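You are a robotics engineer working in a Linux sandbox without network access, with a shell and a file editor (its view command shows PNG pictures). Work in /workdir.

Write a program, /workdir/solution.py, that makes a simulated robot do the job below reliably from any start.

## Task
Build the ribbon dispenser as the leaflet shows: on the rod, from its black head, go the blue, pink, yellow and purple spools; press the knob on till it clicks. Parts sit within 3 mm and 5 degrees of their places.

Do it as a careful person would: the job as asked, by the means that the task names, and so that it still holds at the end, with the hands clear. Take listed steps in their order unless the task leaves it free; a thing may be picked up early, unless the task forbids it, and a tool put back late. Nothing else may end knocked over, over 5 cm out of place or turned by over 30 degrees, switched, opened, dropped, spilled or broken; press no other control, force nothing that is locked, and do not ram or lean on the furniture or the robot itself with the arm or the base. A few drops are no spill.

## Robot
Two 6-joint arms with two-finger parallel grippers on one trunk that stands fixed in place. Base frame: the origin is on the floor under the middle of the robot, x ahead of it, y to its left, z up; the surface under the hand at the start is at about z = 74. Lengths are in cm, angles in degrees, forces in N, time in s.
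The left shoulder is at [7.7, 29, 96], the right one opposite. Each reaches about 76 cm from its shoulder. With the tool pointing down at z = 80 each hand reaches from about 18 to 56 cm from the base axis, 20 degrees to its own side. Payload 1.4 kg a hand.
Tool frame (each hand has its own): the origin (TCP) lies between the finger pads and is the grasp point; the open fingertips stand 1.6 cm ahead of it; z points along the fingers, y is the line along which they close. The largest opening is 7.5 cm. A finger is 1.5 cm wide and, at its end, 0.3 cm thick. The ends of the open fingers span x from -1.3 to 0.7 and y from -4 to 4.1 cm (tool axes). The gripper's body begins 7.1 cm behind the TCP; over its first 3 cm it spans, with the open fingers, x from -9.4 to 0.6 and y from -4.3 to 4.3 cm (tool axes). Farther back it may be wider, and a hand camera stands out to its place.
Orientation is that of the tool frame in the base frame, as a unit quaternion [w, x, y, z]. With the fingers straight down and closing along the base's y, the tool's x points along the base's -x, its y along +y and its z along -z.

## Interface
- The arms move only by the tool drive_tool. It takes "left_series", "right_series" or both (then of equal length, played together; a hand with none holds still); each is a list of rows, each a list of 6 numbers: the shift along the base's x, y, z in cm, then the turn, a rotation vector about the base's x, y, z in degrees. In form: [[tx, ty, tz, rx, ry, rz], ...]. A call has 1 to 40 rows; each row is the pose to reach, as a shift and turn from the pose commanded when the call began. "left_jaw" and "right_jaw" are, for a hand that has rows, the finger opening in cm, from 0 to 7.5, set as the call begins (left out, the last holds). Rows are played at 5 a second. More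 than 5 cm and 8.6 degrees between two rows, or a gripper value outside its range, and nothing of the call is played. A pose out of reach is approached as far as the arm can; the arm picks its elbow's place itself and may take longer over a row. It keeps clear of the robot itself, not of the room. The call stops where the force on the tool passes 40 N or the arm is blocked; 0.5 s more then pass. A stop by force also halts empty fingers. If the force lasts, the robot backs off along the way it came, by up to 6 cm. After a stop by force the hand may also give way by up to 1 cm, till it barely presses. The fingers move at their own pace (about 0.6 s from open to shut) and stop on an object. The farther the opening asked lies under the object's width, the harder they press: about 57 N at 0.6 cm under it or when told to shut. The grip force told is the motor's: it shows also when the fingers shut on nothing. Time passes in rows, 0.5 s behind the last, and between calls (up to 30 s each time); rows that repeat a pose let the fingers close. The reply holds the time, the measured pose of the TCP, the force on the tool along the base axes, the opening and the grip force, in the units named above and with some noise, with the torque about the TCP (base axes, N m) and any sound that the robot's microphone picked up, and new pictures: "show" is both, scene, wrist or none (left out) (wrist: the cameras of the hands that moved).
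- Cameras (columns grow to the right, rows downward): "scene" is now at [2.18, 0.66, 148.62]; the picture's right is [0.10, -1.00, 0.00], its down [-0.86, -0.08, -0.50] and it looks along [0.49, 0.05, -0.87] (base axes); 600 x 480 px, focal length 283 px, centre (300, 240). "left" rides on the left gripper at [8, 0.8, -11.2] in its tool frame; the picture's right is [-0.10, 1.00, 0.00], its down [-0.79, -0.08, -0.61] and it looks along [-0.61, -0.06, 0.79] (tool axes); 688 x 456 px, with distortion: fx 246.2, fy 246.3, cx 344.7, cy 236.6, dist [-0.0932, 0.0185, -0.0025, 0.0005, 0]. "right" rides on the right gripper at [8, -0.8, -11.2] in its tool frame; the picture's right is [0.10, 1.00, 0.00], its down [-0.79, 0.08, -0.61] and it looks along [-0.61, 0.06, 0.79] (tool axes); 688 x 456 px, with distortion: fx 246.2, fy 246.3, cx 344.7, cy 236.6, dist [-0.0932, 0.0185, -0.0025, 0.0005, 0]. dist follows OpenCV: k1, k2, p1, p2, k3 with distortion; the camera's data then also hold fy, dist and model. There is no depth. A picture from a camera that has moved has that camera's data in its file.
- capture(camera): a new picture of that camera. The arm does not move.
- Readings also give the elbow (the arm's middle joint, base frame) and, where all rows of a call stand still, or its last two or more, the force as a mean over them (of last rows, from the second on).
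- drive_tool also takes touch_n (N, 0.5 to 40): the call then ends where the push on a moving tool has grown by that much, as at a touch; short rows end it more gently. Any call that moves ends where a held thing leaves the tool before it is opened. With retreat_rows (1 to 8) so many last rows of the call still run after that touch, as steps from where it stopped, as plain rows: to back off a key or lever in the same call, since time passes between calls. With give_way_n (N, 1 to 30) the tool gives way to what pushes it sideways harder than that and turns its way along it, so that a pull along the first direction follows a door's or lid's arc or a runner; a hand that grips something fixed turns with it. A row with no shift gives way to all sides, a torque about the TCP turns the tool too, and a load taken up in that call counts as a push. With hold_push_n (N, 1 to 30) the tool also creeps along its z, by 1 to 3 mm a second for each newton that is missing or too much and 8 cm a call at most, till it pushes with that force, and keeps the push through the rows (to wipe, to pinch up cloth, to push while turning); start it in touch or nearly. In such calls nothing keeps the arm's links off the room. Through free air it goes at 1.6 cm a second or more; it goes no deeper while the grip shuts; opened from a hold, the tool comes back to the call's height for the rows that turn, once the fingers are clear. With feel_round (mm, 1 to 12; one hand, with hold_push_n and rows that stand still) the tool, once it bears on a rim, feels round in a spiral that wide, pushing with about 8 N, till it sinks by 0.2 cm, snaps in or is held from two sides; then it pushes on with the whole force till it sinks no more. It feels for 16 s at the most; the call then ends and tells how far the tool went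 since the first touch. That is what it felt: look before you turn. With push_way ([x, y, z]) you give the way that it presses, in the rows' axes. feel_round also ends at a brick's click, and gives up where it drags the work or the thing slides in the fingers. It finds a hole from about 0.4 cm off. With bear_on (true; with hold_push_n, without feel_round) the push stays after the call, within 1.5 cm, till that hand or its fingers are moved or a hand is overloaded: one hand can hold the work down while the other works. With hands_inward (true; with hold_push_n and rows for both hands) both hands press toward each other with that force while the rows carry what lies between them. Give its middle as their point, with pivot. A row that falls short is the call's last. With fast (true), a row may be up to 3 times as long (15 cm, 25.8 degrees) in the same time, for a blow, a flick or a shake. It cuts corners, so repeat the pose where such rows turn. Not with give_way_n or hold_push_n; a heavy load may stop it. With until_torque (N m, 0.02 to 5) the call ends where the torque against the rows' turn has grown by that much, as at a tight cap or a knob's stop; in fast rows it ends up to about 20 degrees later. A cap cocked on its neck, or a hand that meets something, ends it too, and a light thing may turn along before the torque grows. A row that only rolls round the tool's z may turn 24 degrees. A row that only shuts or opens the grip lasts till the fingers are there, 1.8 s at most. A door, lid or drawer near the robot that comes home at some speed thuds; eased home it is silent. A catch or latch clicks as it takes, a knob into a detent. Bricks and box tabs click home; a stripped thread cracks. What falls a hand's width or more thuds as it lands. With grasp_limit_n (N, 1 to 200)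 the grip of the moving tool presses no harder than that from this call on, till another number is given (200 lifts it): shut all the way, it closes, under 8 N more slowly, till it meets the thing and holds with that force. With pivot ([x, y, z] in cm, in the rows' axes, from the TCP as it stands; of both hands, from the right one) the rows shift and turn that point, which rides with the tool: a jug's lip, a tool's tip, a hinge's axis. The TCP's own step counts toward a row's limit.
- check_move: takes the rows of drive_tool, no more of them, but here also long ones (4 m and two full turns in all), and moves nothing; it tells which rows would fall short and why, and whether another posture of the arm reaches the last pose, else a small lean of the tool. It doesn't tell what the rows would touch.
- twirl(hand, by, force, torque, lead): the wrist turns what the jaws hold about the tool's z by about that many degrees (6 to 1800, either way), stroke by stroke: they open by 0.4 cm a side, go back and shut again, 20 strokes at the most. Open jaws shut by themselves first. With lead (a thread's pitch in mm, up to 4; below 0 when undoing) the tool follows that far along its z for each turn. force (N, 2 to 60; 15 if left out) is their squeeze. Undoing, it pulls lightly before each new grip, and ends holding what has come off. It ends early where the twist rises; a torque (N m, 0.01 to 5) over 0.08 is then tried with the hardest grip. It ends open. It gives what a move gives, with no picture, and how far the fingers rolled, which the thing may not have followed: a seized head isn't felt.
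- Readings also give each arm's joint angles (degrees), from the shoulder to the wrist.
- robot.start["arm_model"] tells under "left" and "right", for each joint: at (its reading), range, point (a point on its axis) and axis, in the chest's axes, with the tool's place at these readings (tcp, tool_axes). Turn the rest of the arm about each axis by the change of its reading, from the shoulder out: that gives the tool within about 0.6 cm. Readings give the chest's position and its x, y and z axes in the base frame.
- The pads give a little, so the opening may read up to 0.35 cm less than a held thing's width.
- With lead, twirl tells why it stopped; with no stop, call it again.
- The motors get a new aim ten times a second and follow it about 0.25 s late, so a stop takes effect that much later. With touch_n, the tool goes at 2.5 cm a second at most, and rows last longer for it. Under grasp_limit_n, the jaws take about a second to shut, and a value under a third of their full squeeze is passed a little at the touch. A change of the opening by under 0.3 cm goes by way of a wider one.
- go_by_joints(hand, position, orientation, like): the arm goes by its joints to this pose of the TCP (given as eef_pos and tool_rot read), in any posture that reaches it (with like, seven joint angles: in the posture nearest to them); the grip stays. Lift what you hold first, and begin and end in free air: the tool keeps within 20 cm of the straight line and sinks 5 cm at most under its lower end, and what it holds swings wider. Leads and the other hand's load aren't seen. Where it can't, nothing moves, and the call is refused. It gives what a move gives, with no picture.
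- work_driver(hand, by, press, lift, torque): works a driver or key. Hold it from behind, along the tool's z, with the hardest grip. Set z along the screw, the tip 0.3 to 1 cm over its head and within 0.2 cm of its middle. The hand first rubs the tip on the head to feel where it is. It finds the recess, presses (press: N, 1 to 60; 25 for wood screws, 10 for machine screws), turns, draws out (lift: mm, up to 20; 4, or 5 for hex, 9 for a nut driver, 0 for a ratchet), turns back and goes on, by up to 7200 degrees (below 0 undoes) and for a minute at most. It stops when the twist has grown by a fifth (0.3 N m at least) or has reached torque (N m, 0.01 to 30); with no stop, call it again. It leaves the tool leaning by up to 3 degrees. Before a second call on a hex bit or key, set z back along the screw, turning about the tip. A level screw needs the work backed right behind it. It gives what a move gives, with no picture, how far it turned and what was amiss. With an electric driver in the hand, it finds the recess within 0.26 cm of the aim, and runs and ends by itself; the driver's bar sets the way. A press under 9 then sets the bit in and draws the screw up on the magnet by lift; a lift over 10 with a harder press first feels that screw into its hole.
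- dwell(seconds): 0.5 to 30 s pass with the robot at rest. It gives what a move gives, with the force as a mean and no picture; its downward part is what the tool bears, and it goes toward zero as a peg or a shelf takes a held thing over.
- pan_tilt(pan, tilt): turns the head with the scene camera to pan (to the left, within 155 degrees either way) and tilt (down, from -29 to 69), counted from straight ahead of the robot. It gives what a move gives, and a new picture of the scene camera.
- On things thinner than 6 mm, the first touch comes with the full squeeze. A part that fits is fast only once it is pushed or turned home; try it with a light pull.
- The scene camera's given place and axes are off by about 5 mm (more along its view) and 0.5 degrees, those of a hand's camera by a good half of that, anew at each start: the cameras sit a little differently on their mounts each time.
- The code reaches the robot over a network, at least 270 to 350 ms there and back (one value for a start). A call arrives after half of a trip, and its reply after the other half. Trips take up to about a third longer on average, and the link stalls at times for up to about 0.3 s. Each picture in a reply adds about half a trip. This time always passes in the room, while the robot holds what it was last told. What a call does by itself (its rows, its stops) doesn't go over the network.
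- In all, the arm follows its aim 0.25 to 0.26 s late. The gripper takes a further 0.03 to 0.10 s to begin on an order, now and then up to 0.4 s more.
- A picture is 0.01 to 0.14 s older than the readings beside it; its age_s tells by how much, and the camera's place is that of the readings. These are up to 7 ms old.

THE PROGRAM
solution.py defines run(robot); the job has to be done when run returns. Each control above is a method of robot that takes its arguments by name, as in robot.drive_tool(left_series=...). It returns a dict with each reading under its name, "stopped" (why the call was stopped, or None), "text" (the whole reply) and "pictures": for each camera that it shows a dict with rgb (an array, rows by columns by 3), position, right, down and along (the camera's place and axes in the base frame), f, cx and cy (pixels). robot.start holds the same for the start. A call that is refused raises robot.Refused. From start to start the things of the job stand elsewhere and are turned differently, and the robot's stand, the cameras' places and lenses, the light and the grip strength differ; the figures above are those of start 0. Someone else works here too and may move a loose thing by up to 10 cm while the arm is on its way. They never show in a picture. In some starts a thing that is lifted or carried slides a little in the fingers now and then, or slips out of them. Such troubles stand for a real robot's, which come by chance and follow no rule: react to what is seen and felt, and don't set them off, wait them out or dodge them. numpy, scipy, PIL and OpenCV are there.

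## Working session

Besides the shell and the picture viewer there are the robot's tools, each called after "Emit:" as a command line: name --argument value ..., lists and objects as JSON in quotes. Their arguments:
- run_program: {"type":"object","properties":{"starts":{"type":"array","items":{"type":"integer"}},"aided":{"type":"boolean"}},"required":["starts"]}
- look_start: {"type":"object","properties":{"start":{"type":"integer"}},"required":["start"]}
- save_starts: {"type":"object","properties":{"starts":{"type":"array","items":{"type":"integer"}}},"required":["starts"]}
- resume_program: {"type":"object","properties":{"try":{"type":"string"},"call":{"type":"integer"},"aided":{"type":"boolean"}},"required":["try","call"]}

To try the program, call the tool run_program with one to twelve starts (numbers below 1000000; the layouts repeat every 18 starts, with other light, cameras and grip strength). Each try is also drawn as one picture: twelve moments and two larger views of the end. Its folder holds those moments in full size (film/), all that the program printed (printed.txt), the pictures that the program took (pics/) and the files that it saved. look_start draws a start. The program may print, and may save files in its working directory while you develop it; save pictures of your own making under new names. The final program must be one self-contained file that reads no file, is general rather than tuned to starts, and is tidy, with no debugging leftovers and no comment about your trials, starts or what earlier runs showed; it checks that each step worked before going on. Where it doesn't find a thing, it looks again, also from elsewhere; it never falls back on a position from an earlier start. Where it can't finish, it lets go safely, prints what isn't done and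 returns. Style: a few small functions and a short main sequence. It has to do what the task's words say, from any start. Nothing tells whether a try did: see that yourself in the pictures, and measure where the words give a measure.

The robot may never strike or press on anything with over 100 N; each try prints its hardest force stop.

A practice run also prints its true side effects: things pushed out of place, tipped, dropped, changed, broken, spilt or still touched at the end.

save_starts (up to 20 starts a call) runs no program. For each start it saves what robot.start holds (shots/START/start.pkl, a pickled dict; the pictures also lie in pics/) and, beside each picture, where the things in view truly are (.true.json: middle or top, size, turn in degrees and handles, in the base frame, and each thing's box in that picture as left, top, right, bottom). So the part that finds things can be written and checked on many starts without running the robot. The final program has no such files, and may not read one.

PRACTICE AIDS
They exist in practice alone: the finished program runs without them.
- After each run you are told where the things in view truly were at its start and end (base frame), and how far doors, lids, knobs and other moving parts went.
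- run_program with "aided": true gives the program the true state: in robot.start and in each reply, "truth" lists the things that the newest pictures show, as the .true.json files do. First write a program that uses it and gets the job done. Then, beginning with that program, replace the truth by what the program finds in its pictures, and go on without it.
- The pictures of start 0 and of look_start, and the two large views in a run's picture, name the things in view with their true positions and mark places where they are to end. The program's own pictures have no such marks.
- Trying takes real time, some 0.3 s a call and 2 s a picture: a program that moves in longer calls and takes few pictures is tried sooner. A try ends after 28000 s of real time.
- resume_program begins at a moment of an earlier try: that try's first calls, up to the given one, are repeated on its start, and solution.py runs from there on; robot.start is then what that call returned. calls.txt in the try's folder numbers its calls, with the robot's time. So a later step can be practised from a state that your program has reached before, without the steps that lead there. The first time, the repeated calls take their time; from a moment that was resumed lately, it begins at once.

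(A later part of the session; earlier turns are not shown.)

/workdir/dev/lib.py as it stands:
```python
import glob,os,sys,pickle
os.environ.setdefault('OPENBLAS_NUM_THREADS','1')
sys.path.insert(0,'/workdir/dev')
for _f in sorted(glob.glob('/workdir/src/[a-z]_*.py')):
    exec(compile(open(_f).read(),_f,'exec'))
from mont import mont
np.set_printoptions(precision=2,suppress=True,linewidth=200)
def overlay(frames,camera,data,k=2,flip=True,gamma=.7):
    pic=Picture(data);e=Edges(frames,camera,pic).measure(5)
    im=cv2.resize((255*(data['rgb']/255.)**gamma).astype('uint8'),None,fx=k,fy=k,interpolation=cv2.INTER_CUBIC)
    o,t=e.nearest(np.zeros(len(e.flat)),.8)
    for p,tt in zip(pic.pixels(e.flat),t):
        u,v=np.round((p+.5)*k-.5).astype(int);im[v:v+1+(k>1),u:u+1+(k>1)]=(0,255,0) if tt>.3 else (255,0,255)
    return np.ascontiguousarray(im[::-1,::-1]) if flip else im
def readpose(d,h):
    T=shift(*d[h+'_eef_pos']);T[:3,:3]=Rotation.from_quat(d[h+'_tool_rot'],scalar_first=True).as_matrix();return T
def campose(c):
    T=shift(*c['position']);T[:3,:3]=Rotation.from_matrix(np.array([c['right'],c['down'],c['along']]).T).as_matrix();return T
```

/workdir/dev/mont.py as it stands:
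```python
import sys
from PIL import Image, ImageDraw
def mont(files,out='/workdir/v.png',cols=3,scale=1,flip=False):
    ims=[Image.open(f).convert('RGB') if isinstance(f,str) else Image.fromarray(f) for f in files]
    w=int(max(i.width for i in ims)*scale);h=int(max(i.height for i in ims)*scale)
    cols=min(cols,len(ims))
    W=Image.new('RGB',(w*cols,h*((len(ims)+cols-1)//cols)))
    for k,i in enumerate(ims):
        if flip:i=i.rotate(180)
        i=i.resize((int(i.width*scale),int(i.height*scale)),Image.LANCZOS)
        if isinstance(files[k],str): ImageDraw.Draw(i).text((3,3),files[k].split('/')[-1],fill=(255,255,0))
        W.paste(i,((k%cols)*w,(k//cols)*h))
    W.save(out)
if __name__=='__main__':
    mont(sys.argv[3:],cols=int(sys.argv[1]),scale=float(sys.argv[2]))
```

```bash
cd /workdir && cat src/i_handle.py src/j_steps.py src/k_main.py
```

```text
# ---------------------------------------------------------------- handling parts

def nearest(part, goal):
    """Of the poses in which the part looks as it does at the goal, the one that takes the least turn."""
    now = part.pose
    pose = max((goal @ twin for twin in part.twins), key=lambda twin: np.sum(twin[:3, :3] * now[:3, :3]))
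    return pose @ turn(z=swing(pose[:3, 0], now[:3, 0], pose[:3, 2])) if len(part.twins) > 4 else pose


def miss(part, goal):
    """The shift and turn that would take the part to the goal."""
    return between(part.pose, nearest(part, goal))


def is_at(part, goal, length, degrees):
    off = miss(part, goal)
    return norm(off[:3]) < length and norm(off[3:]) < degrees


def is_missing(part):
    """Whether the last picture should show the part, and does not."""
    return part.shown > 35 and part.match < 0.22


def close_on(job, part, hold, rises):
    """Brings the open fingers round the part, looking on the way, and shuts them."""
    arm, planned = hold.arm, part.pose
    for rise in (*rises, None):
        job.look(arm, part)
        off = between(planned, part.pose)
        if is_missing(part):
            job.lose(part)
        if norm(off[:3]) > 1.0 or norm(off[3:]) > 14 or job.is_lost(part):
            raise Trouble(f"the {part.name} is no longer where it was")
        goal = drawn_up(part.pose @ inv(planned) @ hold.pose, rise or 0)
        if norm(goal[:3, 3] - arm.tool.place) > 0.12:
            arm.move(goal, 0.7, exact=not rise)
    arm.grip(0)
    if abs(arm.width - hold.grip.width + 0.2) > 0.55:
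        arm.grip(hold.grip.width + 1.6)
        raise Trouble(f"the fingers missed the {part.name}")
    centred = shift(*arm.tool.pose[:3, 1] * ((arm.tool.place - goal[:3, 3]) @ arm.tool.pose[:3, 1]))
    job.scene.put(part, arm.tool, centred @ part.pose, ((0.15, 0.08, 0.15), (0.7, 3, 0.7)), arm.tool.pose)
    arm.held, arm.hold, part.pinched = part, hold._replace(pose=arm.tool.pose), arm.width


def pick(job, part, hold):
    if hold.arm.held is not part:
        job.other(hold.arm).park()
        hold.arm.travel(drawn_up(hold.pose, 5), jaw=hold.grip.width + 1.6)
        close_on(job, part, hold, [0])


def carry(job, arm, goal):
    """Takes the held part to a pose of the tool, and sees how it sits in the fingers there."""
    arm.travel(goal)
    job.scene.loosen(arm.held, ((0.25, 0.02, 0.25), (0.2, 5, 0.2)), arm.tool.pose)
    job.look(arm, arm.held)
    if is_missing(arm.held):
        raise Trouble(f"the {arm.held.name} is not seen in the fingers")


def guide(arm, goal, free=False, sway=0.0, pivot=0.0):
    """Moves the held part straight to the goal; with sway, it rocks by so many degrees on the way."""
    tool = nearest(arm.held, goal) @ inv(arm.held.local)
    if sway:
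        arm.wriggle(tool, sway, pivot)
    arm.move(tool, 0.5, exact=True, free=free)


def align(job, arm, frame, local, length, degrees, eyes=None, free=True):
    """Moves the held part to a pose in that frame, again and again till the hands' cameras show it there."""
    part = arm.held
    for _ in range(4):
        guide(arm, frame.pose @ local, free)
        job.scene.loosen(part, ((0.05, 0.02, 0.05), (0.2, 1, 0.2)), arm.tool.pose)
        for eye in eyes or [arm]:
            job.look(eye, *([part] if eye is arm else [arm.tool, part]))
        if is_at(part, frame.pose @ local, length, degrees):
            break


def release(arm):
    """Opens the fingers a little, and leaves the part on what is under it."""
    arm.let_go()
    arm.grip(arm.width + 1.3)


def withdraw(arm):
    arm.clear = drawn_up(arm.tool.pose, 5)
    arm.move(arm.clear, 0.6)


def regrip(job, part, first, down, up):
    """Picks the part up, lays it down in another way and takes it again."""
    lying, arm = down.pose @ inv(down.grip.tool), down.arm
    pick(job, part, first)
    carry(job, arm, shift(z=2) @ down.pose)
    align(job, arm, job.floor, shift(z=0.5) @ lying, 0.4, 4)
    guide(arm, lying)
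    release(arm)
    job.scene.put(part, job.board, lying @ inv(down.grip.let_go), (0.3, 4))
    if same_pinch(down, up):
        arm.move(up.pose, 1.2)
        close_on(job, part, up, [])
    else:
        withdraw(arm)
        pick(job, part, up)


def fetch(job, part, home, rise, aside=0.0, arms=None):
    """Takes the part to that far above and to the left of a place in the base, and tells which hand holds it."""
    for thing in (job.base, part):
        if job.is_lost(thing):
            find(job, thing)
    planned = job.base.pose
    starts = ({(arm, arm.hold.grip): arm.hold for arm in job.arms if arm.held is part}
              or holds(job, part, part.pose, itertools.product(job.arms, part.grips)))
    ends = holds(job, part, planned @ home, itertools.product(arms or job.arms, part.grips), aside * planned[:3, 1])
    if not (starts and ends):
        raise Trouble(f"no hand has room for the {part.name}")
    both = min((key for key in starts if key in ends), key=lambda key: starts[key].cost + ends[key].cost, default=None)
    if both:
        pick(job, part, starts[both])
        end = ends[both]
    else:
        *way, end = stopover(job, part, starts, ends)
        regrip(job, part, *way)
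    end.arm.bound_for = [end.pose]
    carry(job, end.arm, job.base.pose @ shift(0, aside, rise) @ inv(planned) @ end.pose)
    return end.arm


def take_hold(job, part, ways):
    """Grips a part where it sits, and tells with which hand."""
    hold = min(holds(job, part, part.pose, ways).values(), key=lambda hold: hold.cost, default=None)
    if not hold:
        raise Trouble(f"no hand has room for the {part.name}")
    pick(job, part, hold)
    return hold.arm


def back_off(arm):
    """Takes the hand back to where it last was in free air; the fingers keep only what they carry."""
    if not arm.held:
        arm.grip(arm.width + 1.0)
    arm.move(drawn_up(arm.tool.pose, 3) if arm.clear is None else arm.clear, 0.5)


def put_back(job, arm):
    """Lays the held part down where the hand took it."""
    arm.travel(drawn_up(arm.hold.pose, 3))
    arm.play(arm.line(arm.hold.pose, 0.3), touch_n=8)
    release(arm)
    withdraw(arm)
# ---------------------------------------------------------------- the leaflet's steps

SLIDING = grips(5.2, shift(z=-0.2), (108, 100, 116, 92, 124), 1.15)  # these touch neither neighbour of a spool


def unsettle(job, share=1.0):
    """Allows for a touch: the base slides, the uprights lean in their slots, and other parts slide between them."""
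    job.scene.loosen(job.base, (np.array([0.15, 0.3, 0]) * share, (0, 0, share)))
    for part in job.seated(job.parts):
        if part in job.uprights:
            job.scene.loosen(part, ((0.02, 0, 0.01), (2.5 * share, 0.1, 0.3)), part.pose @ shift(z=0.7))
        else:
            job.scene.loosen(part, ((0.01, 0.2 * share, 0.01), 0.3), job.base.pose @ shift(*part.local[:3, 3]))


def seat(job, part, y=None):
    """Notes that the part sits where the other parts hold it: in its place, or slid along to that y."""
    slid = shift() if y is None else shift(y=y - part.home[1, 3])
    job.scene.put(part, job.base, job.base.pose @ slid @ part.home, (0.03, 0.3))


def stand_by(job, arm, places, yaw, dip, *unsure):
    """Lets a free hand look at places of the base, from the front turned by yaw."""
    watch(job, arm, apply(job.base.pose, places), rotvec(job.base.pose)[2] + yaw, dip, 21)
    job.look(arm, job.base, *unsure)


def check(job, part, home, length, degrees):
    if is_missing(part) or not is_at(part, job.base.pose @ home, length, degrees):
        raise Trouble(f"the {part.name} is not where it should be")


def leave(job, arm, eyes, home, length):
    """Lets go of the part, draws the hand away, and sees that the part has stayed in its place."""
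    part = arm.held
    release(arm)
    withdraw(arm)
    job.scene.put(part, job.board, job.base.pose @ home, (0.12, 1.5))
    unsettle(job, 0.6)
    job.look(eyes, job.base, part)
    check(job, part, home, length, 6)
    seat(job, part, (inv(job.base.pose) @ part.pose)[1, 3] if part not in job.uprights else None)


def set_upright(job, part):
    arm = fetch(job, part, part.home, 3.5)
    helper = job.other(arm)
    stand_by(job, helper, apply(part.home, [(x, -0.6 * arm.sign, 2.5) for x in (-2.5, 0, 2.5)]), 60 * arm.sign, 35, part)
    align(job, arm, job.base, shift(z=2.5) @ part.home, 0.2, 1.2, [arm, helper])
    align(job, arm, job.base, shift(z=1.65) @ part.home, 0.1, 0.7, [arm, helper])
    arm.play([arm.aim] * 3, hold_push_n=8, feel_round=2, push_way=[0, 0, -1])
    unsettle(job, 0.5)
    job.look(helper, arm.tool, part)
    check(job, part, part.home, 0.45, 6)
    leave(job, arm, helper, part.home, 0.35)


def set_spool(job, part):
    """Lowers a spool into the free end of the cradle and slides it left; the pink one pushes the blue one home."""
    y, seated = min(part.home[1, 3] + 0.15, 1.55), job.seated([spool for spool in job.spools if spool is not part])
    home, beside = shift(y=y - part.home[1, 3]) @ part.home, min((spool.local[1, 3] for spool in seated), default=SLOT_Y)
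    aside = np.clip(beside - SPOOL_WIDE - 0.7, -4.25, y) - y
    above = max(aside, -3.6 - y)
    arm = fetch(job, part, home, 7.8, above)
    align(job, arm, job.base, shift(y=above, z=5.8) @ home, 0.3, 2)
    if above > aside:
        align(job, arm, job.base, shift(y=aside, z=5.5) @ home, 0.15, 1.5)
    align(job, arm, job.base, shift(y=aside, z=0.45) @ home, 0.3, 2)
    check(job, part, shift(y=aside, z=0.45) @ home, 0.7, 8)
    guide(arm, job.base.pose @ shift(z=0.15) @ home)
    for count, pushed in enumerate(seated[::-1], 1):
        seat(job, pushed, max(pushed.local[1, 3], y + count * SPOOL_WIDE))
    leave(job, arm, arm, home, 0.7)


def gauge(job, camera, spool):
    """Where along the cradle a spool sits, from where its colour ends toward the middle."""
    y, eye = spool.home[1, 3], apply(inv(job.base.pose), camera.place)
    phases = np.arctan2(eye[2] - CRADLE_Z, eye[0]) + np.linspace(-0.3, 0.7, 24)[:, None]
    band = 2.55 * np.cos(phases), y - np.sign(y) * np.linspace(0, 2.8, 140), CRADLE_Z + 2.55 * np.sin(phases)
    seen = apply(inv(camera.pose) @ job.base.pose, np.stack(np.broadcast_arrays(*band), -1))
    colours = job.pictures[camera].sample(seen[..., :2] / seen[..., 2:]).mean(0)
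    own, neighbour = colours[:25].mean(0), colours[-25:].mean(0)
    if angle((np.log(own + 2) @ TINT)[1:], tint_of(spool.shape[0].paint)[1:]) > 35:
        raise Trouble(f"the {spool.name} is not seen in its place")
    share = (colours ** 1.4 @ np.linalg.pinv([own ** 1.4, neighbour ** 1.4, np.ones(3)]))[:, 0]
    return y - np.sign(y) * (2.8 * np.mean(share > 0.5) - SPOOL_WIDE / 2)


def space_spools(job):
    """Slides the inner spools, and with them the outer ones, till all four are seen in their places."""
    for _ in range(4):
        job.left.park()
        unsettle(job)
        stand_by(job, job.right, [(-2, y, 7) for y in SPOOL_YS], 0, 40, *job.uprights)
        ys = np.array([gauge(job, job.right.camera, spool) for spool in job.spools])
        for spool, y in zip(job.spools, ys):
            seat(job, spool, y)
        offs = (ys - SPOOL_YS) * np.sign(SPOOL_YS)
        offs[[0, 3]] = np.minimum(offs[[0, 3]], 0)
        if max(abs(offs)) < 0.18:
            return
        outer, inner, side = (0, 1, 1) if abs(offs).argmax() < 2 else (3, 2, -1)
        spool = job.spools[inner]
        arm = take_hold(job, spool, itertools.product(job.arms, SLIDING))
        if offs[outer] < -0.1:
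            guide(arm, job.base.pose @ shift(y=0.25 * side) @ spool.home)
        align(job, arm, job.base, shift(y=0.03 * side) @ spool.home, 0.12, 5, free=False)
        release(arm)
        seat(job, spool)
        withdraw(arm)
    raise Trouble("the spools do not stay in their places")


def mouth(job, upright):
    """Where the rod enters an upright; z runs along the line through both holes."""
    right, left = (apply(part.pose, HOLE_Z * Z) for part in job.uprights)
    way = unit(right - left)
    return pose_of(apply(upright.pose, HOLE_Z * Z) - 0.5 * way, [np.cross(Z, way), Z, way])


def feed(job, upright, depth, sway=0.0):
    """Moves the rod's tip to that depth in an upright's hole, and tells where in the hole it is then seen."""
    goal = mouth(job, upright) @ shift(z=depth - ROD_END)
    goal = goal @ shift(z=min((inv(job.base.pose) @ goal)[1, 3] - HEAD_Y, 0))
    guide(job.left, goal, free=depth < 0 and upright is job.uprights[1], sway=sway)
    unsettle(job)
    for eye in (job.right, job.left):
        job.look(eye, job.base, *job.uprights)
    tip = apply(inv(mouth(job, upright)) @ job.rod.pose, ROD_END * Z)
    if norm(tip[:2]) > 0.7:
        raise Trouble("the rod is out of line")
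    return tip


def thread(job, upright):
    """Takes the rod's thin tip, and then the step behind it, through an upright."""
    tip = -Z
    for attempt in range(6):
        if tip[2] < 0.35:
            for _ in range(3):
                if norm(feed(job, upright, -0.4)[:2]) < 0.15:
                    break
            tip = feed(job, upright, 0.8, 1.8 * (attempt > 0))
        else:
            tip = feed(job, upright, 2.2, 1.6)
        if tip[2] > ROD_END - ROD_STEP + 0.35:
            return
    raise Trouble("the rod does not go through an upright")


def set_rod(job, part):
    fetch(job, part, shift(y=0.5) @ part.home, 0, ROD_END + 1, [job.left])
    for yaw, dip in ((30, 58), (0, 22)):
        stand_by(job, job.right, [(-2.6, SLOT_Y, AXIS_Z), (-0.5, 10, 5.7), (-0.5, 14, 5.7)], yaw, dip, part)
    align(job, job.left, job.base, shift(y=ROD_END + 0.6) @ part.home, 0.25, 0.8, job.arms)
    job.scene.put(part, job.left.tool, part.pose, (0.02, 0.1))
    thread(job, job.uprights[1])
    stand_by(job, job.right, [(0, -7.2, AXIS_Z), (-2.7, -4, AXIS_Z)], 50, 25)
    thread(job, job.uprights[0])
    feed(job, job.uprights[0], 3)
    check(job, part, part.home, 0.6, 4)
    release(job.left)
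    seat(job, part)
    withdraw(job.left)


def press_together(job, force):
    """Lets both hands push toward each other, and ease off again."""
    still = [[0.0] * 6] * 8
    for push in (force, 1):
        job.call("drive_tool", left_series=still, right_series=still, hands_inward=True, hold_push_n=push)
    for arm in job.arms:
        arm.aim, arm.checks = arm.reading.pose, 0


def set_knob(job, part):
    """The right hand presses the knob on while the left one holds the rod by its head."""
    fetch(job, part, part.home, 0, -2.4, [job.right])
    unsettle(job)
    stand_by(job, job.left, [(-2.6, -SLOT_Y, AXIS_Z), (-0.3, KNOB_Y, AXIS_Z)], -15, 22, part, job.rod)
    align(job, job.right, job.base, shift(y=-1.8) @ part.home, 0.3, 1.5, [job.right, job.left])
    take_hold(job, job.rod, itertools.product([job.left], job.rod.grips))
    guide(job.left, job.base.pose @ job.rod.home)
    seat(job, job.left.let_go())
    job.sounds = ""
    for force, sway in ((7, 0), (10, 1.0), (16, 1.6), (24, 2.2)):
        unsettle(job)
        job.look(job.right, job.base)
        align(job, job.right, job.base, shift(y=-1.45, z=-0.04) @ part.home, 0.1, 1.5)
        guide(job.right, job.base.pose @ shift(y=-0.5, z=-0.04) @ part.home, sway=sway, pivot=ROD_END)
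        press_together(job, force)
        if "snap" in job.sounds or "click" in job.sounds:
            break
    else:
        raise Trouble("the knob does not click")
    job.left.grip(job.left.width + 1.3)
    release(job.right)
    seat(job, part)
    for arm in job.arms:
        withdraw(arm)


def on_peg(upright, rise, tilt):
    """The handle's pose in the base with a hole that far above the upright's peg, and tilted about that hole."""
    peg = apply(upright.local, PEG_TOP * Z)
    return shift(*peg + rise * Z) @ turn(tilt) @ shift(0, -np.sign(peg[1]) * SLOT_Y, 0.6)


def set_handle(job, part):
    """Hooks the handle on the peg that leans more, draws that along till the other peg fits, and presses it down."""
    arm = fetch(job, part, part.home, 3.2)
    eyes = [arm, job.other(arm)]
    unsettle(job)
    stand_by(job, eyes[1], [(-1.2, y, HANDLE_Z) for y in (-SLOT_Y, 0, SLOT_Y)], 0, 22, part, *job.uprights)
    second, first = sorted(job.uprights, key=lambda upright: abs(on_peg(upright, 0, 0)[1, 3]))
    tilt = -4 * np.sign(first.home[1, 3])
    align(job, arm, job.base, on_peg(first, 0.35, tilt), 0.12, 0.8, eyes)
    guide(arm, job.base.pose @ on_peg(first, -0.6, tilt))
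    align(job, arm, job.base, on_peg(second, 0.25, tilt), 0.15, 1.2, eyes, free=False)
    guide(arm, job.base.pose @ on_peg(second, -0.7, 0))
    guide(arm, job.base.pose @ shift(z=-0.1) @ part.home)
    unsettle(job)
    job.scene.loosen(part, ((0.2, 0.02, 0.2), (0.2, 4, 0.2)), arm.tool.pose)
    job.look(eyes[1], arm.tool, part, *job.uprights)
    check(job, part, part.home, 0.45, 3)
    leave(job, *eyes, part.home, 0.45)
# ---------------------------------------------------------------- the whole job

def recover(job, keep):
    """Gets both hands clear after a step went wrong; unless told to keep it, a hand lays down what it holds."""
    for arm in job.arms:
        with contextlib.suppress(Trouble, job.robot.Refused):
            back_off(arm)
        with contextlib.suppress(Trouble, job.robot.Refused):
            if arm.held and not keep:
                put_back(job, arm)
            arm.park()


def persist(job, task, *arguments):
    """Tries a task several times, and tells whether it worked."""
    for keep in (True, True, False, True, True, False):
        try:
            task(job, *arguments)
            return True
        except (Trouble, job.robot.Refused) as trouble:
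            print(f"{task.__name__}: {trouble}")
            recover(job, keep)
    return False


def run(robot):
    job = Job(robot)
    steps = [("finding the kit", survey),
             *((f"the {side} upright", set_upright, part) for side, part in zip(("right", "left"), job.uprights)),
             *((f"the {part.name}", set_spool, part) for part in job.spools),
             ("the spools' spacing", space_spools),
             ("the rod", set_rod, job.rod),
             ("the knob", set_knob, job.knob),
             ("the spools' spacing on the rod", space_spools),
             ("the handle", set_handle, job.handle),
             ("the last check of the spools", space_spools)]
    while steps and persist(job, *steps[0][1:]):
        steps.pop(0)
    recover(job, keep=False)
    print("Not done: " + ", ".join(name for name, *_ in steps) if steps else "The dispenser is built.")
```

```bash
cd /workdir && cat dev/dbg.py; ls dev runs
```

```text
"""dev hooks: logging, overlays, checkpoints"""
import lib,time,copy
from lib import *
import builtins
import functools
class _U(pickle.Unpickler):
    def find_class(s,m,n):
        if n=='Grip' and s.old:return collections.namedtuple('Grip','a b c d',defaults=(None,)*2)
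        return super().find_class(m,n)
def unpickle(path):
    for old in (False,True):
        try:u=_U(open(path,'rb'));u.old=old;r=u.load()
        except TypeError:continue
        return r
def log_to_file():
    f=open('log.txt','a',buffering=1);real=builtins.print
    def pr(*a,**k):real(*a,**{**k,'file':f})
    lib.print=pr;globals()['print']=pr
    return pr
ST={'n':0,'t':0,'cpu':time.process_time()}
_call=Job.call
def call(self,control,**a):
    r=_call(self,control,**a);ST['n']+=1;ST['t']=r.get('time',ST['t'])
    if r.get('truth'):ST['truth']=r['truth']
    if r.get('pictures'):ST['pic']=r['pictures']
    extra=[l for l in r['text'].splitlines() if not l.startswith(('left_','right_','left joints','right joints','time','chest','head','pictures','truth'))]
    if extra and control!='capture':print(f"  [{ST['n']}]",control,str(extra)[:260])
    return r
Job.call=call
def snap(job,name):
    r,job.robot=job.robot,None;p,job.pictures=job.pictures,{}
    pickle.dump((job,ST['n']),open(name,'wb'));job.robot=r;job.pictures=p
def lite(job):
    return [(job.scene.frames.index(f.parent) if f.parent else None,f.local.copy()) for f in job.scene.frames],job.scene.spread.astype('float32')
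def save(job,cam,data,tag):
    im=overlay(job.scene.frames,cam,data,flip=tag!='scene')
    cv2.imwrite(f"o{ST['n']:04d}_{tag}.jpg",im[...,::-1],[cv2.IMWRITE_JPEG_QUALITY,88,cv2.IMWRITE_JPEG_SAMPLING_FACTOR,cv2.IMWRITE_JPEG_SAMPLING_FACTOR_444])
_look=Job.look
def look(self,arm,*u):
    before=arm.tool.pose;st=lite(self)
    try:_look(self,arm,*u)
    finally:
        save(self,arm.camera,ST['pic'][arm.side],arm.side)
        pickle.dump((st,lite(self)[0],arm.side,[self.scene.frames.index(f) for f in u],ST['pic'][arm.side],ST.get('truth')),open(f"l{ST['n']:04d}.pkl",'wb'))
        print(f"  [{ST['n']}] look {arm.side[0]}",between(before,arm.tool.pose),' '.join(f'{f.name[:4]} {f.shown:.0f}/{f.match:.2f}' for f in [self.board,self.base,*u]))
Job.look=look
def rel(job,f,ref=None):
    T=inv((ref or job.base).pose)@f.pose;return np.r_[T[:3,3],rotvec(T)]
def resume(robot,path):
    job,ST['n']=unpickle(path);job.robot=robot;job.sounds=''
    new=Job(Fake(pickle.load(open('/workdir/shots/0/start.pkl','rb'))))
    for f,g in zip(job.scene.frames,new.scene.frames):
        for a in job.arms:
            if a.held is f and getattr(a,'hold',None) and a.hold.grip in f.grips:a.hold=a.hold._replace(grip=g.grips[f.grips.index(a.hold.grip)])
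        f.home,f.twins,f.rests,f.grips=g.home,g.twins,g.rests,g.grips
        if 'hand' not in f.name:f.shape,f.skin=g.shape,g.skin
        for k,v in g.__dict__.items():f.__dict__.setdefault(k,v)
    for a,b in ((job,new),(job.left,new.left),(job.right,new.right)):
        for k,v in b.__dict__.items():a.__dict__.setdefault(k,v)
    return job
class Fake:
    def __init__(s,start):s.start=start
    def pan_tilt(s,**k):return s.start
def nominal(job,s=0):
    B=job.board.pose
    P=[shift(3.5,0,0),shift(3.5,16.5,.2),shift(3.5,22.5,.2),shift(4.5,-25,1.3),shift(-4,-16,1.3),shift(4.5,-16,1.3),shift(-4,-25,1.3),shift(-5.8,29.5,2)@turn(90),shift(-6,-10,.9),shift(-6,2,.6)]
    if s%18==3:P[8]=shift(-15.4,5,.3)
    if s%18==13:P[9]=shift(-15.2,12.6,0)@turn(z=-4)
    return P
def load_look(run,n,job=None,after=True):
    job=job or pickle.load(open(f'/workdir/runs/{run}/survey.pkl','rb'))[0]
    st,aft,side,u,pic,truth=pickle.load(open(f'/workdir/runs/{run}/l{n:04d}.pkl','rb'))
    for f,(p,l) in zip(job.scene.frames,aft if after else st[0]):f.parent,f.local=(None if p is None else job.scene.frames[p]),l
    job.scene.spread=st[1].astype(float);arm=job.left if side=='left' else job.right
    job.pictures[arm.camera]=Picture(pic)
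    return job,arm,pic,[job.scene.frames[k] for k in u],truth

_overview=Job.overview
def overview(self,*a,**k):
    _overview(self,*a,**k)
    if not isinstance(self.robot,Fake):pickle.dump(ST['pic']['scene'],open(f"s{ST['n']:04d}.pkl",'wb'))
Job.overview=overview

_play=Arm.play
def play(self,commands,jaw=None,**o):
    try:return _play(self,commands,jaw,**o)
    finally:print(f"  [{ST['n']}] {self.side[0]} {sys._getframe(1).f_code.co_name} {len(commands)} t{ST['t']:.0f} lag",between(commands[-1],self.reading.pose),'w%.2f'%self.width,self.force.round(0))
Arm.play=play
def traced(name,after=None):
    f=getattr(lib,name)
    @functools.wraps(f)
    def g(*a,**k):
        print(name,*[getattr(x,'name',getattr(x,'side','')) for x in a]);r=f(*a,**k)
        if after:after(r,*a)
        return r
    setattr(lib,name,g);globals()[name]=g
for _n in ('pick','regrip','find','set_upright','set_spool','watch','space_spools','set_rod','set_knob','set_handle','recover','put_back'):traced(_n)
traced('feed',lambda r,job,*a:print('   tip',a[1:],r,job.base.local[:3,3]))
_gauge=lib.gauge
def gauge(job,cam,s):
    y=_gauge(job,cam,s);ST['g']=ST.get('g',[])[-3:]+[round(float(y),2)]
    if s is job.spools[3]:print('GAUGE',ST['g'],true_state())
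    return y
lib.gauge=gauge
traced('spot',lambda r,job,cam,f:print('   ',r,'%.2f'%f.score,rel(job,f,job.board)))
_is_at=lib.is_at
def is_at(part,goal,l,d):
    print('      miss',part.name[:6],miss(part,goal));return _is_at(part,goal,l,d)
lib.is_at=is_at
_fu=Job.follow_up
def fu(self,cam,f):
    p=f.pose;m=f.match;_fu(self,cam,f);print('  FOLLOW',f.name,'%.0f %.2f %.2f'%(f.shown,m,f.match),between(p,f.pose))
Job.follow_up=fu
def state(job):
    return ' '.join(f"{f.name[:2]}{f.local[1,3]:.2f}" if f not in job.uprights else f"peg{apply(f.local,PEG_TOP*Z)[1]:.2f}" for f in job.seated(job.parts))
def true_state():
    T={t['name']+str(t['centre'][1]>0)*('upright' in t['name']):t['centre'] for t in ST.get('truth') or []};b=T.get('dispenser base',[0,0,0])
    return ' '.join(f"{n[:2] if 'spool' in n[-6:] else n[-5:]}{c[1]-b[1]:.1f}" for n,c in T.items() if abs(c[0]-b[0])<1 and abs(c[1]-b[1])<9)
_persist=lib.persist
def persist(job,task,*a):
    ST['step']=ST.get('step',-1)+1
    if ST['step']<ST.get('skip',0):return True
    if ST['step']>=ST.get('stop',99):return False
    r=_persist(job,task,*a);snap(job,f"step{ST['step']}.pkl")
    print(f"STEP {ST['step']} {task.__name__} {r} call {ST['n']} t{ST['t']:.0f} cpu{time.process_time():.0f}",state(job),'|',true_state())
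    return r
lib.persist=persist
def go(robot,run=None,after=None,stop=99,troubles=4):
    """runs the whole job, or resumes behind a step"""
    log_to_file();ST['stop']=stop
    if run:
        job=resume(robot,run if run.endswith('.pkl') else f'/workdir/runs/{run}/step{after}.pkl');ST['skip']=after+1
        real=lib.Job
        def once(r):lib.Job=real;return job
        lib.Job=once
    _rec=lib.recover
    def rec(job,keep):
        ST['tr']=ST.get('tr',0)+1;snap(job,f"tr{ST['n']}.pkl")
        if ST['tr']>troubles and sys.exc_info()[0]:raise SystemExit
        _rec(job,keep)
    lib.recover=rec
    try:lib.run(robot)
    except SystemExit:print('GAVE UP')
dev:
__pycache__
cmp.py
dbg.py
edgefit.py
ex.py
fingfit.py
go
kin.py
lg
lib.py
meas.py
mont.py
p.py
sm
sub.py
zoom.py

runs:
002_start5
003_start0
004_start6
005_start0
006_start0
006_start1
007_start13
007_start15
007_start2
007_start3
007_start4
007_start5
007_start6
007_start9
008_start0
009_start0
010_start0
011_start0
012_start0
013_start0
014_start0
015_start0
016_start0
017_start0
018_start0
019_start0
020_start0
021_start0
022_start0
023_start0
024_start0
025_start0
026_start1
026_start10
026_start5
026_start7
```

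```bash
cd /workdir && cat dev/lib.py | head -40; for r in 026_start1 026_start5 026_start7 026_start10; do echo == $r; dev/lg $r | grep -nE -B3 "set_upright [0-9]" | cut -c1-260 | head -24; done
```

```text
import glob,os,sys,pickle
os.environ.setdefault('OPENBLAS_NUM_THREADS','1')
sys.path.insert(0,'/workdir/dev')
for _f in sorted(glob.glob('/workdir/src/[a-z]_*.py')):
    exec(compile(open(_f).read(),_f,'exec'))
from mont import mont
np.set_printoptions(precision=2,suppress=True,linewidth=200)
def overlay(frames,camera,data,k=2,flip=True,gamma=.7):
    pic=Picture(data);e=Edges(frames,camera,pic).measure(5)
    im=cv2.resize((255*(data['rgb']/255.)**gamma).astype('uint8'),None,fx=k,fy=k,interpolation=cv2.INTER_CUBIC)
    o,t=e.nearest(np.zeros(len(e.flat)),.8)
    for p,tt in zip(pic.pixels(e.flat),t):
        u,v=np.round((p+.5)*k-.5).astype(int);im[v:v+1+(k>1),u:u+1+(k>1)]=(0,255,0) if tt>.3 else (255,0,255)
    return np.ascontiguousarray(im[::-1,::-1]) if flip else im
def readpose(d,h):
    T=shift(*d[h+'_eef_pos']);T[:3,:3]=Rotation.from_quat(d[h+'_tool_rot'],scalar_first=True).as_matrix();return T
def campose(c):
    T=shift(*c['position']);T[:3,:3]=Rotation.from_matrix(np.array([c['right'],c['down'],c['along']]).T).as_matrix();return T
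== 026_start1
91- [42] look l [-.01 -.01 0 0 -.01 0] boar 132/.69 base 277/.77 righ 0/.00 upri 50/.47
92- miss uprigh [.03 .11 .04 0 .19 .08]
93- [43] drive_tool ['the right tool went since the first touch: [-.06, -.02, -.04]']
94: [43] r set_upright 3 t165 lag [-.25 .23 -1.96 .41 -5.71 -.91] w.91 [-2 0 8]
--
128- [64] look l [-.03 0 .01 .02 0 -.02] boar 148/.72 base 243/.74 righ 0/.00 upri 71/.45
129- miss uprigh [.02 -.04 .01 -.05 .43 .06]
130- [65] drive_tool ['the right tool went since the first touch: [-.02, -.06, -.1]']
131: [65] r set_upright 3 t239 lag [.41 .14 -.6 .8 -6 -.71] w.91 [-2 -1 8]
--
177- [98] look l [-.01 -.01 0 0 0 .01] boar 151/.69 base 252/.75 righ 0/.00 upri 59/.57
178- miss uprigh [-.01 .01 .02 .09 .05 -.31]
179- [99] drive_tool ['the right tool went since the first touch: [.01, .01, -.15]']
180: [99] r set_upright 3 t323 lag [.36 .29 -.72 -.31 -6.09 -1.18] w.91 [-2 -2 8]
== 026_start5
109- [50] look r [.01 .01 0 0 .01 .02] boar 144/.74 base 131/.71 left 0/.00 upri 61/.53
110- miss uprigh [-.11 .03 -.11 .1 .53 -.09]
111- [51] drive_tool ['the left tool went since the first touch: [.03, -.02, -.12]']
112: [51] l set_upright 3 t183 lag [-.35 -.3 -2.01 -.59 -4.45 -.02] w.91 [0 1 8]
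--
162- [84] look r [0 0 0 .01 .01 .01] boar 136/.75 base 145/.68 left 0/.00 upri 92/.55
163- miss uprigh [-.09 -.07 -.1 -.02 .19 -.11]
164- [85] drive_tool ['the left tool went since the first touch: [.17, -.01, -1.32]', 'stopped in row 3 (left hand): it sank and bears again, or is held from two sides; the commanded pose is now the measured one']
165: [85] l set_upright 3 t259 lag [.29 .08 -1.64 .33 .44 1.09] w.91 [-4 1 7]
--
193- [106] look r [0 .01 .01 -.04 .04 -.01] boar 147/.72 base 207/.75 left 0/.00 upri 63/.52
194- miss uprigh [.03 .04 -.04 -.12 -.05 -.13]
195- [107] drive_tool ['the left tool went since the first touch: [.01, -.04, -.03]']
196: [107] l set_upright 3 t331 lag [-.19 -.23 -1.77 .1 -1.69 -.36] w.91 [0 1 8]
== 026_start7
84- [37] look r [0 0 -.01 0 .01 .01] boar 113/.71 base 171/.60 left 0/.00 upri 98/.49
85- miss uprigh [-.26 -.24 -.21 -.12 .89 -.41]
86- [38] drive_tool ['the left tool went since the first touch: [-.06, -.1, -1.47]', 'stopped in row 3 (left hand): it sank and bears again, or is held from two sides; the commanded pose is now the measured one']
87: [38] l set_upright 3 t140 lag [-.1 -.11 -1.8 -.62 -1.02 -.46] w.90 [0 0 7]
--
119- [63] look r [-.01 -.01 -.01 .1 -.03 .06] boar 118/.73 base 222/.77 left 0/.00 upri 91/.51
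120- miss uprigh [-.04 0 -.07 -.06 .12 .09]
121- [64] drive_tool ['the left tool went since the first touch: [-.01, -.04, .0]']
122: [64] l set_upright 3 t218 lag [-.08 -.17 -1.72 .21 -.23 -.47] w.90 [0 0 8]
== 026_start10
86- [37] look r [0 0 0 -.01 -.04 .01] boar 114/.72 base 161/.67 left 0/.00 upri 97/.46
87- miss uprigh [-.03 -.07 -.01 -.12 -.02 -.02]
88- [38] drive_tool ['the left tool went since the first touch: [.01, -.03, -.02]']
89: [38] l set_upright 3 t154 lag [-.06 -.05 -1.67 -.38 .02 -.11] w.90 [0 0 8]
--
125- [66] look r [0 -.01 -.01 -.02 -.01 -.02] boar 118/.77 base 222/.82 left 0/.00 upri 90/.54
126- miss uprigh [-.04 -.06 .03 -.02 .08 -.07]
127- [67] drive_tool ['the left tool went since the first touch: [.01, -.01, -.01]']
128: [67] l set_upright 3 t238 lag [-.06 -.13 -1.69 -.24 .1 -.2] w.90 [0 0 8]
```

```bash
cd /workdir && dev/sm 026_start7 026_start5 | cut -c1-170; ls runs/026_start7 | grep -vE "^[los][0-9]{4}" ; head -c 1200 runs/026_start7/calls.txt
```

```text
== 026_start7
52:STEP 0 survey True call 12 t72 cpu34 | 
86: [38] drive_tool ['the left tool went since the first touch: [-.06, -.1, -1.47]', 'stopped in row 3 (left hand): it sank and be
94:STEP 1 set_upright True call 42 t145 cpu42 peg-6.10 | L-6.1
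129:STEP 2 set_upright True call 68 t224 cpu48 peg-6.09 peg6.10 | L-6.1
137: FOLLOW blue spool 168 .00 .78 [-.78 -4.55 0 -.2 .03 -.03]
139:set_spool: the blue spool is no longer where it was
186:STEP 3 set_spool True call 106 t391 cpu140 peg-6.00 peg6.32 bl1.55 | L-6.1 bl1.5
221:STEP 4 set_spool True call 132 t482 cpu167 peg-5.99 peg6.28 bl4.28 pi1.57 | L-6.1 bl4.3 pi1.5
262:STEP 5 set_spool True call 163 t594 cpu215 peg-6.02 peg6.21 bl4.30 pi1.64 ye-1.27 | L-6.1 bl4.3 pi1.5 ye-1.2
300:STEP 6 set_spool True call 193 t696 cpu243 peg-6.03 peg6.23 bl4.31 pi1.66 ye-1.23 pu-4.14 | L-6.1 bl4.3 pi1.5 ye-1.2 pu-4.1
306: FOLLOW rod 86 .19 .19 [0 0 0 0 0 0]
308:GAUGE [4.2, 1.52, -1.18, -4.1] L-6.1 bl4.3 pi1.5 ye-1.2 pu-4.1
336: FOLLOW rod 92 .21 .21 [0 0 0 0 0 0]
338:GAUGE [4.2, 1.5, -1.6, -4.22] L-6.1 bl4.3 pi1.5 ye-1.6 pu-4.2
363: FOLLOW rod 92 .21 .21 [0 0 0 0 0 0]
365:GAUGE [4.2, 1.56, -1.66, -4.3] L-6.1 bl4.3 pi1.5 ye-1.7 pu-4.3
384: FOLLOW rod 91 .25 .25 [0 0 0 0 0 0]
386:GAUGE [4.2, 1.52, -1.4, -4.28] L-6.1 bl4.3 pi1.5 ye-1.4 pu-4.3
387:STEP 7 space_spools True call 253 t906 cpu263 peg-6.16 peg6.13 bl4.20 pi1.52 ye-1.40 pu-4.28 | L-6.1 bl4.3 pi1.5 ye-1.4 pu-4.3
457:STEP 8 set_rod True call 301 t1032 cpu275 peg-6.15 peg6.26 bl4.14 pi1.59 ye-1.53 pu-4.17 ro6.70 | L-6.1 bl4.2 pi1.5 ye-1.4 pu-
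494: [331] drive_tool ['heard: snap']
499:STEP 9 set_knob True call 336 t1132 cpu287 peg-6.44 peg6.20 bl4.19 pi1.62 ye-1.47 pu-4.26 ro6.70 kn-7.60 | L-5.9 bl3.9 pi1.3 y
505:GAUGE [3.94, 1.38, -1.4, -4.02] L-5.9 bl4.0 pi1.4 ye-1.4 pu-4.0 l rod.5 knob-7.4
527:GAUGE [4.02, 1.32, -1.38, -4.02] L-5.9 bl4.1 pi1.4 ye-1.4 pu-4.0 l rod.5 knob-7.4
528:STEP 10 space_spools True call 358 t1214 cpu294 peg-5.77 peg6.18 bl4.02 pi1.32 ye-1.38 pu-4.02 ro6.74 kn-7.29 | L-5.9 bl4.1 pi
563:STEP 11 set_handle True call 386 t1289 cpu302 peg-6.05 peg6.17 bl4.15 pi1.50 ye-1.35 pu-3.95 ro6.65 kn-7.45 ha.08 | L-6.1 bl4.
569:GAUGE [4.06, 1.36, -1.42, -4.02] L-6.1 bl4.1 pi1.4 ye-1.4 pu-4.0 l rod.4 andle.0 knob-7.5
570:STEP 12 space_spools True call 389 t1300 cpu303 peg-6.03 peg6.10 bl4.06 pi1.36 ye-1.42 pu-4.02 ro6.64 kn-7.39 ha.01 | L-6.1 bl
577:The dispenser is built.
== 026_start5
27: FOLLOW upright 98 .15 .45 [-.12 -.97 .03 -.39 .94 .01]
28: FOLLOW upright 116 .26 .60 [-.36 -.72 .08 .67 2.24 .1]
43: FOLLOW upright 91 .28 .60 [-.23 -.83 .07 -11.55 2.18 -4.17]
58:STEP 0 survey True call 13 t80 cpu42 | 
62: FOLLOW upright 138 .14 .65 [.09 .75 -.19 .73 .87 -1.52]
64:set_upright: the upright is no longer where it was
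115:set_upright: the upright is not where it should be
126: FOLLOW base 321 .06 .06 [0 0 0 0 0 0]
130: FOLLOW base 169 .08 .69 [-1.51 -.96 0 .01 0 1.03]
164: [85] drive_tool ['the left tool went since the first touch: [.17, -.01, -1.32]', 'stopped in row 3 (left hand): it sank and b
172:STEP 1 set_upright True call 89 t264 cpu64 peg-6.10 | R-6.1
203:STEP 2 set_upright True call 111 t336 cpu70 peg-6.09 peg6.10 | L6.0 R-6.1
237:STEP 3 set_spool True call 136 t439 cpu105 peg-6.02 peg6.23 bl1.58 | L6.0 R-6.1 bl1.5
272:STEP 4 set_spool True call 163 t545 cpu143 peg-6.01 peg6.39 bl4.35 pi1.36 | L6.1 R-6.1 bl4.3 pi1.3
310:STEP 5 set_spool True call 192 t654 cpu185 peg-6.05 peg6.24 bl4.38 pi1.65 ye-1.28 | L6.1 R-6.1 bl4.3 pi1.7 ye-1.3
350:STEP 6 set_spool True call 221 t757 cpu220 peg-6.07 peg6.21 bl4.40 pi1.75 ye-1.14 pu-4.14 | L6.1 R-6.2 bl4.3 pi1.7 ye-1.2 pu-4
355:GAUGE [4.3, 1.74, -1.16, -4.2] L6.1 R-6.2 bl4.3 pi1.7 ye-1.2 pu-4.2
376:GAUGE [4.3, 1.38, -1.22, -4.18] L6.1 R-6.2 bl4.3 pi1.4 ye-1.3 pu-4.2
377:STEP 7 space_spools True call 242 t830 cpu225 peg-6.18 peg6.14 bl4.30 pi1.38 ye-1.22 pu-4.18 | L6.1 R-6.2 bl4.3 pi1.4 ye-1.3 p
447:STEP 8 set_rod True call 290 t956 cpu238 peg-5.96 peg6.20 bl4.10 pi1.59 ye-1.30 pu-3.82 ro6.70 | L6.1 R-6.1 bl4.2 pi1.4 ye-1.3
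485: [321] drive_tool ['heard: snap']
490:STEP 9 set_knob True call 326 t1064 cpu250 peg-6.34 peg6.15 bl4.22 pi1.41 ye-1.31 pu-3.93 ro6.70 kn-7.60 | L5.9 R-5.9 bl4.1 pi
496:GAUGE [4.1, 1.38, -1.24, -4.06] L6.1 R-5.9 bl4.1 pi1.4 ye-1.2 pu-4.1 l rod.5 knob-7.4
497:STEP 10 space_spools True call 329 t1080 cpu252 peg-5.75 peg6.09 bl4.10 pi1.38 ye-1.24 pu-4.06 ro6.73 kn-7.34 | L6.1 R-5.9 bl4
549:STEP 11 set_handle True call 369 t1174 cpu260 peg-6.03 peg6.06 bl4.14 pi1.40 ye-1.22 pu-4.01 ro6.66 kn-7.40 ha-.09 | L6.1 R-6.
555:GAUGE [4.1, 1.38, -1.24, -4.02] L6.1 R-6.1 bl4.1 pi1.4 ye-1.2 pu-4.0 l rod.4 andle.0 knob-7.5
556:STEP 12 space_spools True call 372 t1186 cpu261 peg-6.07 peg6.07 bl4.10 pi1.38 ye-1.24 pu-4.02 ro6.64 kn-7.45 ha.05 | L6.1 R-6
563:The dispenser is built.
calls.txt
film
film.png
log.txt
pics
printed.txt
solution.py
step0.pkl
step1.pkl
step10.pkl
step11.pkl
step12.pkl
step2.pkl
step3.pkl
step4.pkl
step5.pkl
step6.pkl
step7.pkl
step8.pkl
step9.pkl
tr389.pkl
tr71.pkl
1 4.3 s drive_tool
2 5.9 s pan_tilt
3 29.8 s drive_tool
4 30.1 s capture
5 34.8 s drive_tool
6 35.1 s capture
7 43.5 s drive_tool
8 51.3 s drive_tool
9 51.6 s capture
10 56.3 s drive_tool
11 56.7 s capture
12 71.8 s drive_tool
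13 78.7 s drive_tool
14 79.0 s capture
15 83.7 s drive_tool
16 84.0 s capture
17 87.3 s drive_tool
18 88.7 s drive_tool
19 97.2 s drive_tool
20 97.5 s capture
21 105.9 s drive_tool
22 106.2 s capture
23 109.8 s drive_tool
24 110.1 s capture
25 110.8 s capture
26 114.3 s drive_tool
27 114.6 s capture
28 115.3 s capture
29 118.6 s drive_tool
30 118.9 s capture
31 119.6 s capture
32 122.9 s drive_tool
33 123.2 s capture
34 123.9 s capture
35 127.2 s drive_tool
36 127.5 s capture
37 128.2 s capture
38 139.7 s drive_tool
39 140.0 s capture
40 141.8 s drive_tool
41 144.7 s drive_tool
42 145.0 s capture
43 152.7 s drive_tool
44 158.3 s drive_tool
45 158.7 s capture
46 163.3 s drive_tool
47 163.6 s capture
48 166.8 s drive_tool
49 168.3 s drive_tool
50 172.8 s drive_tool
51 173.1 s capture
52 183.6 s drive_tool
53 185.0 s drive_tool
54 185.3 s capture
55 189.0 s drive_tool
56 189.4 s capture
57 190.1 s capture
58 193.5 s drive_tool
59 193.8 s capture
60 194.6 s captu
```

```bash
cd /workdir && dev/lg 026_start7 308 386 | grep -vE "travel|watch|FOLLOW" | cut -c1-130
```

```text
GAUGE [4.2, 1.52, -1.18, -4.1] tTrue-6.1 bl4.3 pi1.5 ye-1.2 pu-4.1 base.0
pick yellow spool 
 [197] r drive 46 t719 lag [.17 -.04 .15 -.49 .22 -.26] w.54 [0 0 0]
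 [198] l drive 36 t728 lag [-.05 -.1 -.55 .39 .27 .82] w6.82 [1 0 0]
 [199] look l [-.47 .13 -.2 .68 -.29 .09] boar 108/.58 base 21/.71 yell 81/.62
 [200] l drive 16 t733 lag [-.1 -.14 -.67 .16 .37 .42] w6.82 [1 0 0]
 [201] look l [-.07 -.13 -.02 -.08 .09 -.26] boar 60/.50 base 21/.85 yell 57/.65
 [202] l drive 10 t736 lag [.04 -.08 -.06 .1 -.22 .04] w6.82 [0 0 0]
 [203] l grip 2 t738 lag [-.01 -.08 -.03 .05 -.12 .02] w5.06 [0 0 0]
 [204] l drive 10 t740 lag [-.01 -.02 -.03 .12 .01 .03] w5.06 [0 0 0]
 [205] look l [.04 .1 .02 .04 .12 .13] boar 65/.57 base 21/.92 yell 76/.61
 miss yellow [0 -.16 -.08 -.64 0 -.15]
 [206] l drive 10 t744 lag [.01 .11 .07 .31 .18 .26] w5.06 [0 0 2]
 [207] look l [0 .01 .01 .18 -.04 .04] boar 65/.60 base 21/.93 yell 76/.62
 miss yellow [0 -.17 -.09 -.53 0 -.35]
 [208] l drive 10 t748 lag [-.01 .14 .11 .38 .15 .31] w5.06 [0 0 3]
 [209] look l [.02 .03 -.01 0 0 .05] boar 66/.60 base 21/.90 yell 76/.62
 miss yellow [.01 -.18 -.11 -.39 0 -.41]
 [210] l drive 10 t751 lag [.01 .18 .09 .4 -.05 .17] w5.06 [1 0 6]
 [211] look l [-.02 -.03 .01 -.02 .05 -.01] boar 65/.60 base 21/.90 yell 78/.60
 miss yellow [.01 -.16 -.1 -.52 0 -.26]
 [212] l grip 2 t754 lag [.01 .17 .14 .4 -.05 .17] w6.37 [0 0 0]
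 [213] l drive 10 t757 lag [-.01 .03 -.32 -.22 -.11 -.32] w6.37 [0 0 0]
 [214] l drive 36 t765 lag [.21 .02 -.02 .01 -.17 -.44] w6.37 [1 0 1]
 [216] r drive 46 t777 lag [-.01 .08 .26 -.21 .24 .35] w.54 [-1 -2 -1]
spot camera rod
 False .05 [-5.83 29.77 1.9 90.15 .12 .11]
 [217] look r [-.13 .09 .04 -.09 -.16 .03] boar 275/.72 base 178/.54 base 178/.54 upri 89/.54 upri 89/.58
GAUGE [4.2, 1.5, -1.6, -4.22] tTrue-6.1 bl4.3 pi1.5 ye-1.6 pu-4.2 base.0
pick yellow spool 
 [219] r drive 46 t791 lag [.21 -.01 .2 -.54 -.18 -.43] w.54 [1 -1 1]
 [220] l drive 36 t799 lag [.02 .09 .18 .24 .11 .51] w6.75 [0 0 0]
 [221] look l [-.06 -.05 .05 .09 -.35 -.09] boar 110/.61 base 9/.28 yell 89/.73
 [222] l drive 17 t804 lag [-.08 .09 -.21 .16 .17 .1] w6.75 [-1 0 0]
 [223] look l [-.09 -.08 -.08 -.1 .21 -.09] boar 78/.54 base 22/.42 yell 72/.69
 [224] l drive 10 t808 lag [-.02 0 -.07 -.11 .14 -.05] w6.75 [1 -1 0]
 [225] l grip 2 t810 lag [-.01 -.09 .06 -.07 .09 -.03] w5.06 [-1 0 0]
 [226] l drive 10 t813 lag [.1 -.07 .18 -.16 -.02 -.11] w5.06 [-1 0 0]
 [227] look l [.05 .05 .02 .02 -.05 .16] boar 81/.57 base 22/.69 yell 70/.62
 miss yellow [-.14 .04 -.22 -.45 0 .19]
 [228] l drive 10 t816 lag [.11 -.1 .13 -.19 -.17 -.18] w5.06 [-2 0 0]
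 [229] look l [0 .03 0 .07 .03 .03] boar 81/.57 base 22/.78 yell 70/.60
 miss yellow [-.11 .04 -.16 -.03 0 .33]
 [230] l drive 10 t820 lag [.1 .01 .08 .02 .06 -.01] w5.06 [-2 1 -1]
 [231] look l [-.05 -.07 0 -.11 -.01 -.1] boar 79/.57 base 22/.82 yell 71/.60
 miss yellow [-.06 .03 -.1 -.15 0 .24]
 [232] l grip 2 t822 lag [.06 -.03 .07 .01 .05 -.09] w6.37 [0 0 0]
 [233] l drive 10 t825 lag [.03 -.03 -.13 -.08 .08 -.01] w6.37 [-2 0 -1]
 [234] l drive 36 t833 lag [.22 -.05 .11 .1 -.05 -.4] w6.37 [1 1 0]
 [236] r drive 46 t845 lag [-.06 -.01 .19 -.21 .54 .31] w.54 [-1 -2 0]
spot camera rod
 False .05 [-5.75 29.9 1.81 90.48 .25 .29]
 [237] look r [-.01 -.05 .05 .02 0 -.11] boar 276/.74 base 181/.54 base 181/.54 upri 86/.53 upri 89/.55
GAUGE [4.2, 1.56, -1.66, -4.3] tTrue-6.1 bl4.3 pi1.5 ye-1.7 pu-4.3 base.0
pick yellow spool 
 [239] r drive 46 t859 lag [.16 -.03 .18 -.51 -.19 -.29] w.54 [1 0 0]
 [240] l drive 36 t867 lag [.06 .06 .32 -.04 -.17 .3] w6.78 [1 0 0]
 [241] look l [.03 .09 .05 .15 -.13 .19] boar 118/.69 base 11/.12 yell 81/.75
 [242] l drive 17 t872 lag [.05 -.04 .13 .06 -.13 -.05] w6.78 [1 -1 0]
 [243] look l [-.01 -.06 -.06 -.01 .34 -.12] boar 71/.63 base 21/.23 yell 73/.70
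 [244] l drive 10 t876 lag [.07 -.09 .09 -.16 -.2 -.15] w6.78 [0 2 0]
 [245] l grip 2 t878 lag [-.01 .06 -.07 -.03 -.02 .06] w5.06 [0 0 0]
 [246] l drive 10 t881 lag [.02 0 -.04 -.19 -.01 .05] w5.06 [1 0 1]
 [247] look l [0 0 0 -.04 .02 -.03] boar 63/.61 base 22/.38 yell 75/.60
 miss yellow [0 -.06 -.03 .19 0 -.2]
 [248] l grip 2 t883 lag [.01 -.02 -.05 -.19 -.01 .05] w6.37 [0 0 0]
 [249] l drive 10 t886 lag [0 -.05 -.28 .1 .05 -.33] w6.37 [1 0 -1]
 [250] l drive 37 t894 lag [.15 .02 -.07 -.09 -.27 -.14] w6.37 [1 0 0]
 [252] r drive 46 t906 lag [-.06 -.08 .03 -.49 .54 .28] w.54 [1 0 0]
spot camera rod
 False .05 [-5.86 29.79 1.89 89.57 -.11 -.11]
 [253] look r [-.01 .01 -.07 -.14 .04 .09] boar 275/.72 base 180/.55 base 180/.55 upri 88/.54 upri 92/.56
GAUGE [4.2, 1.52, -1.4, -4.28] tTrue-6.1 bl4.3 pi1.5 ye-1.4 pu-4.3 base.0
```

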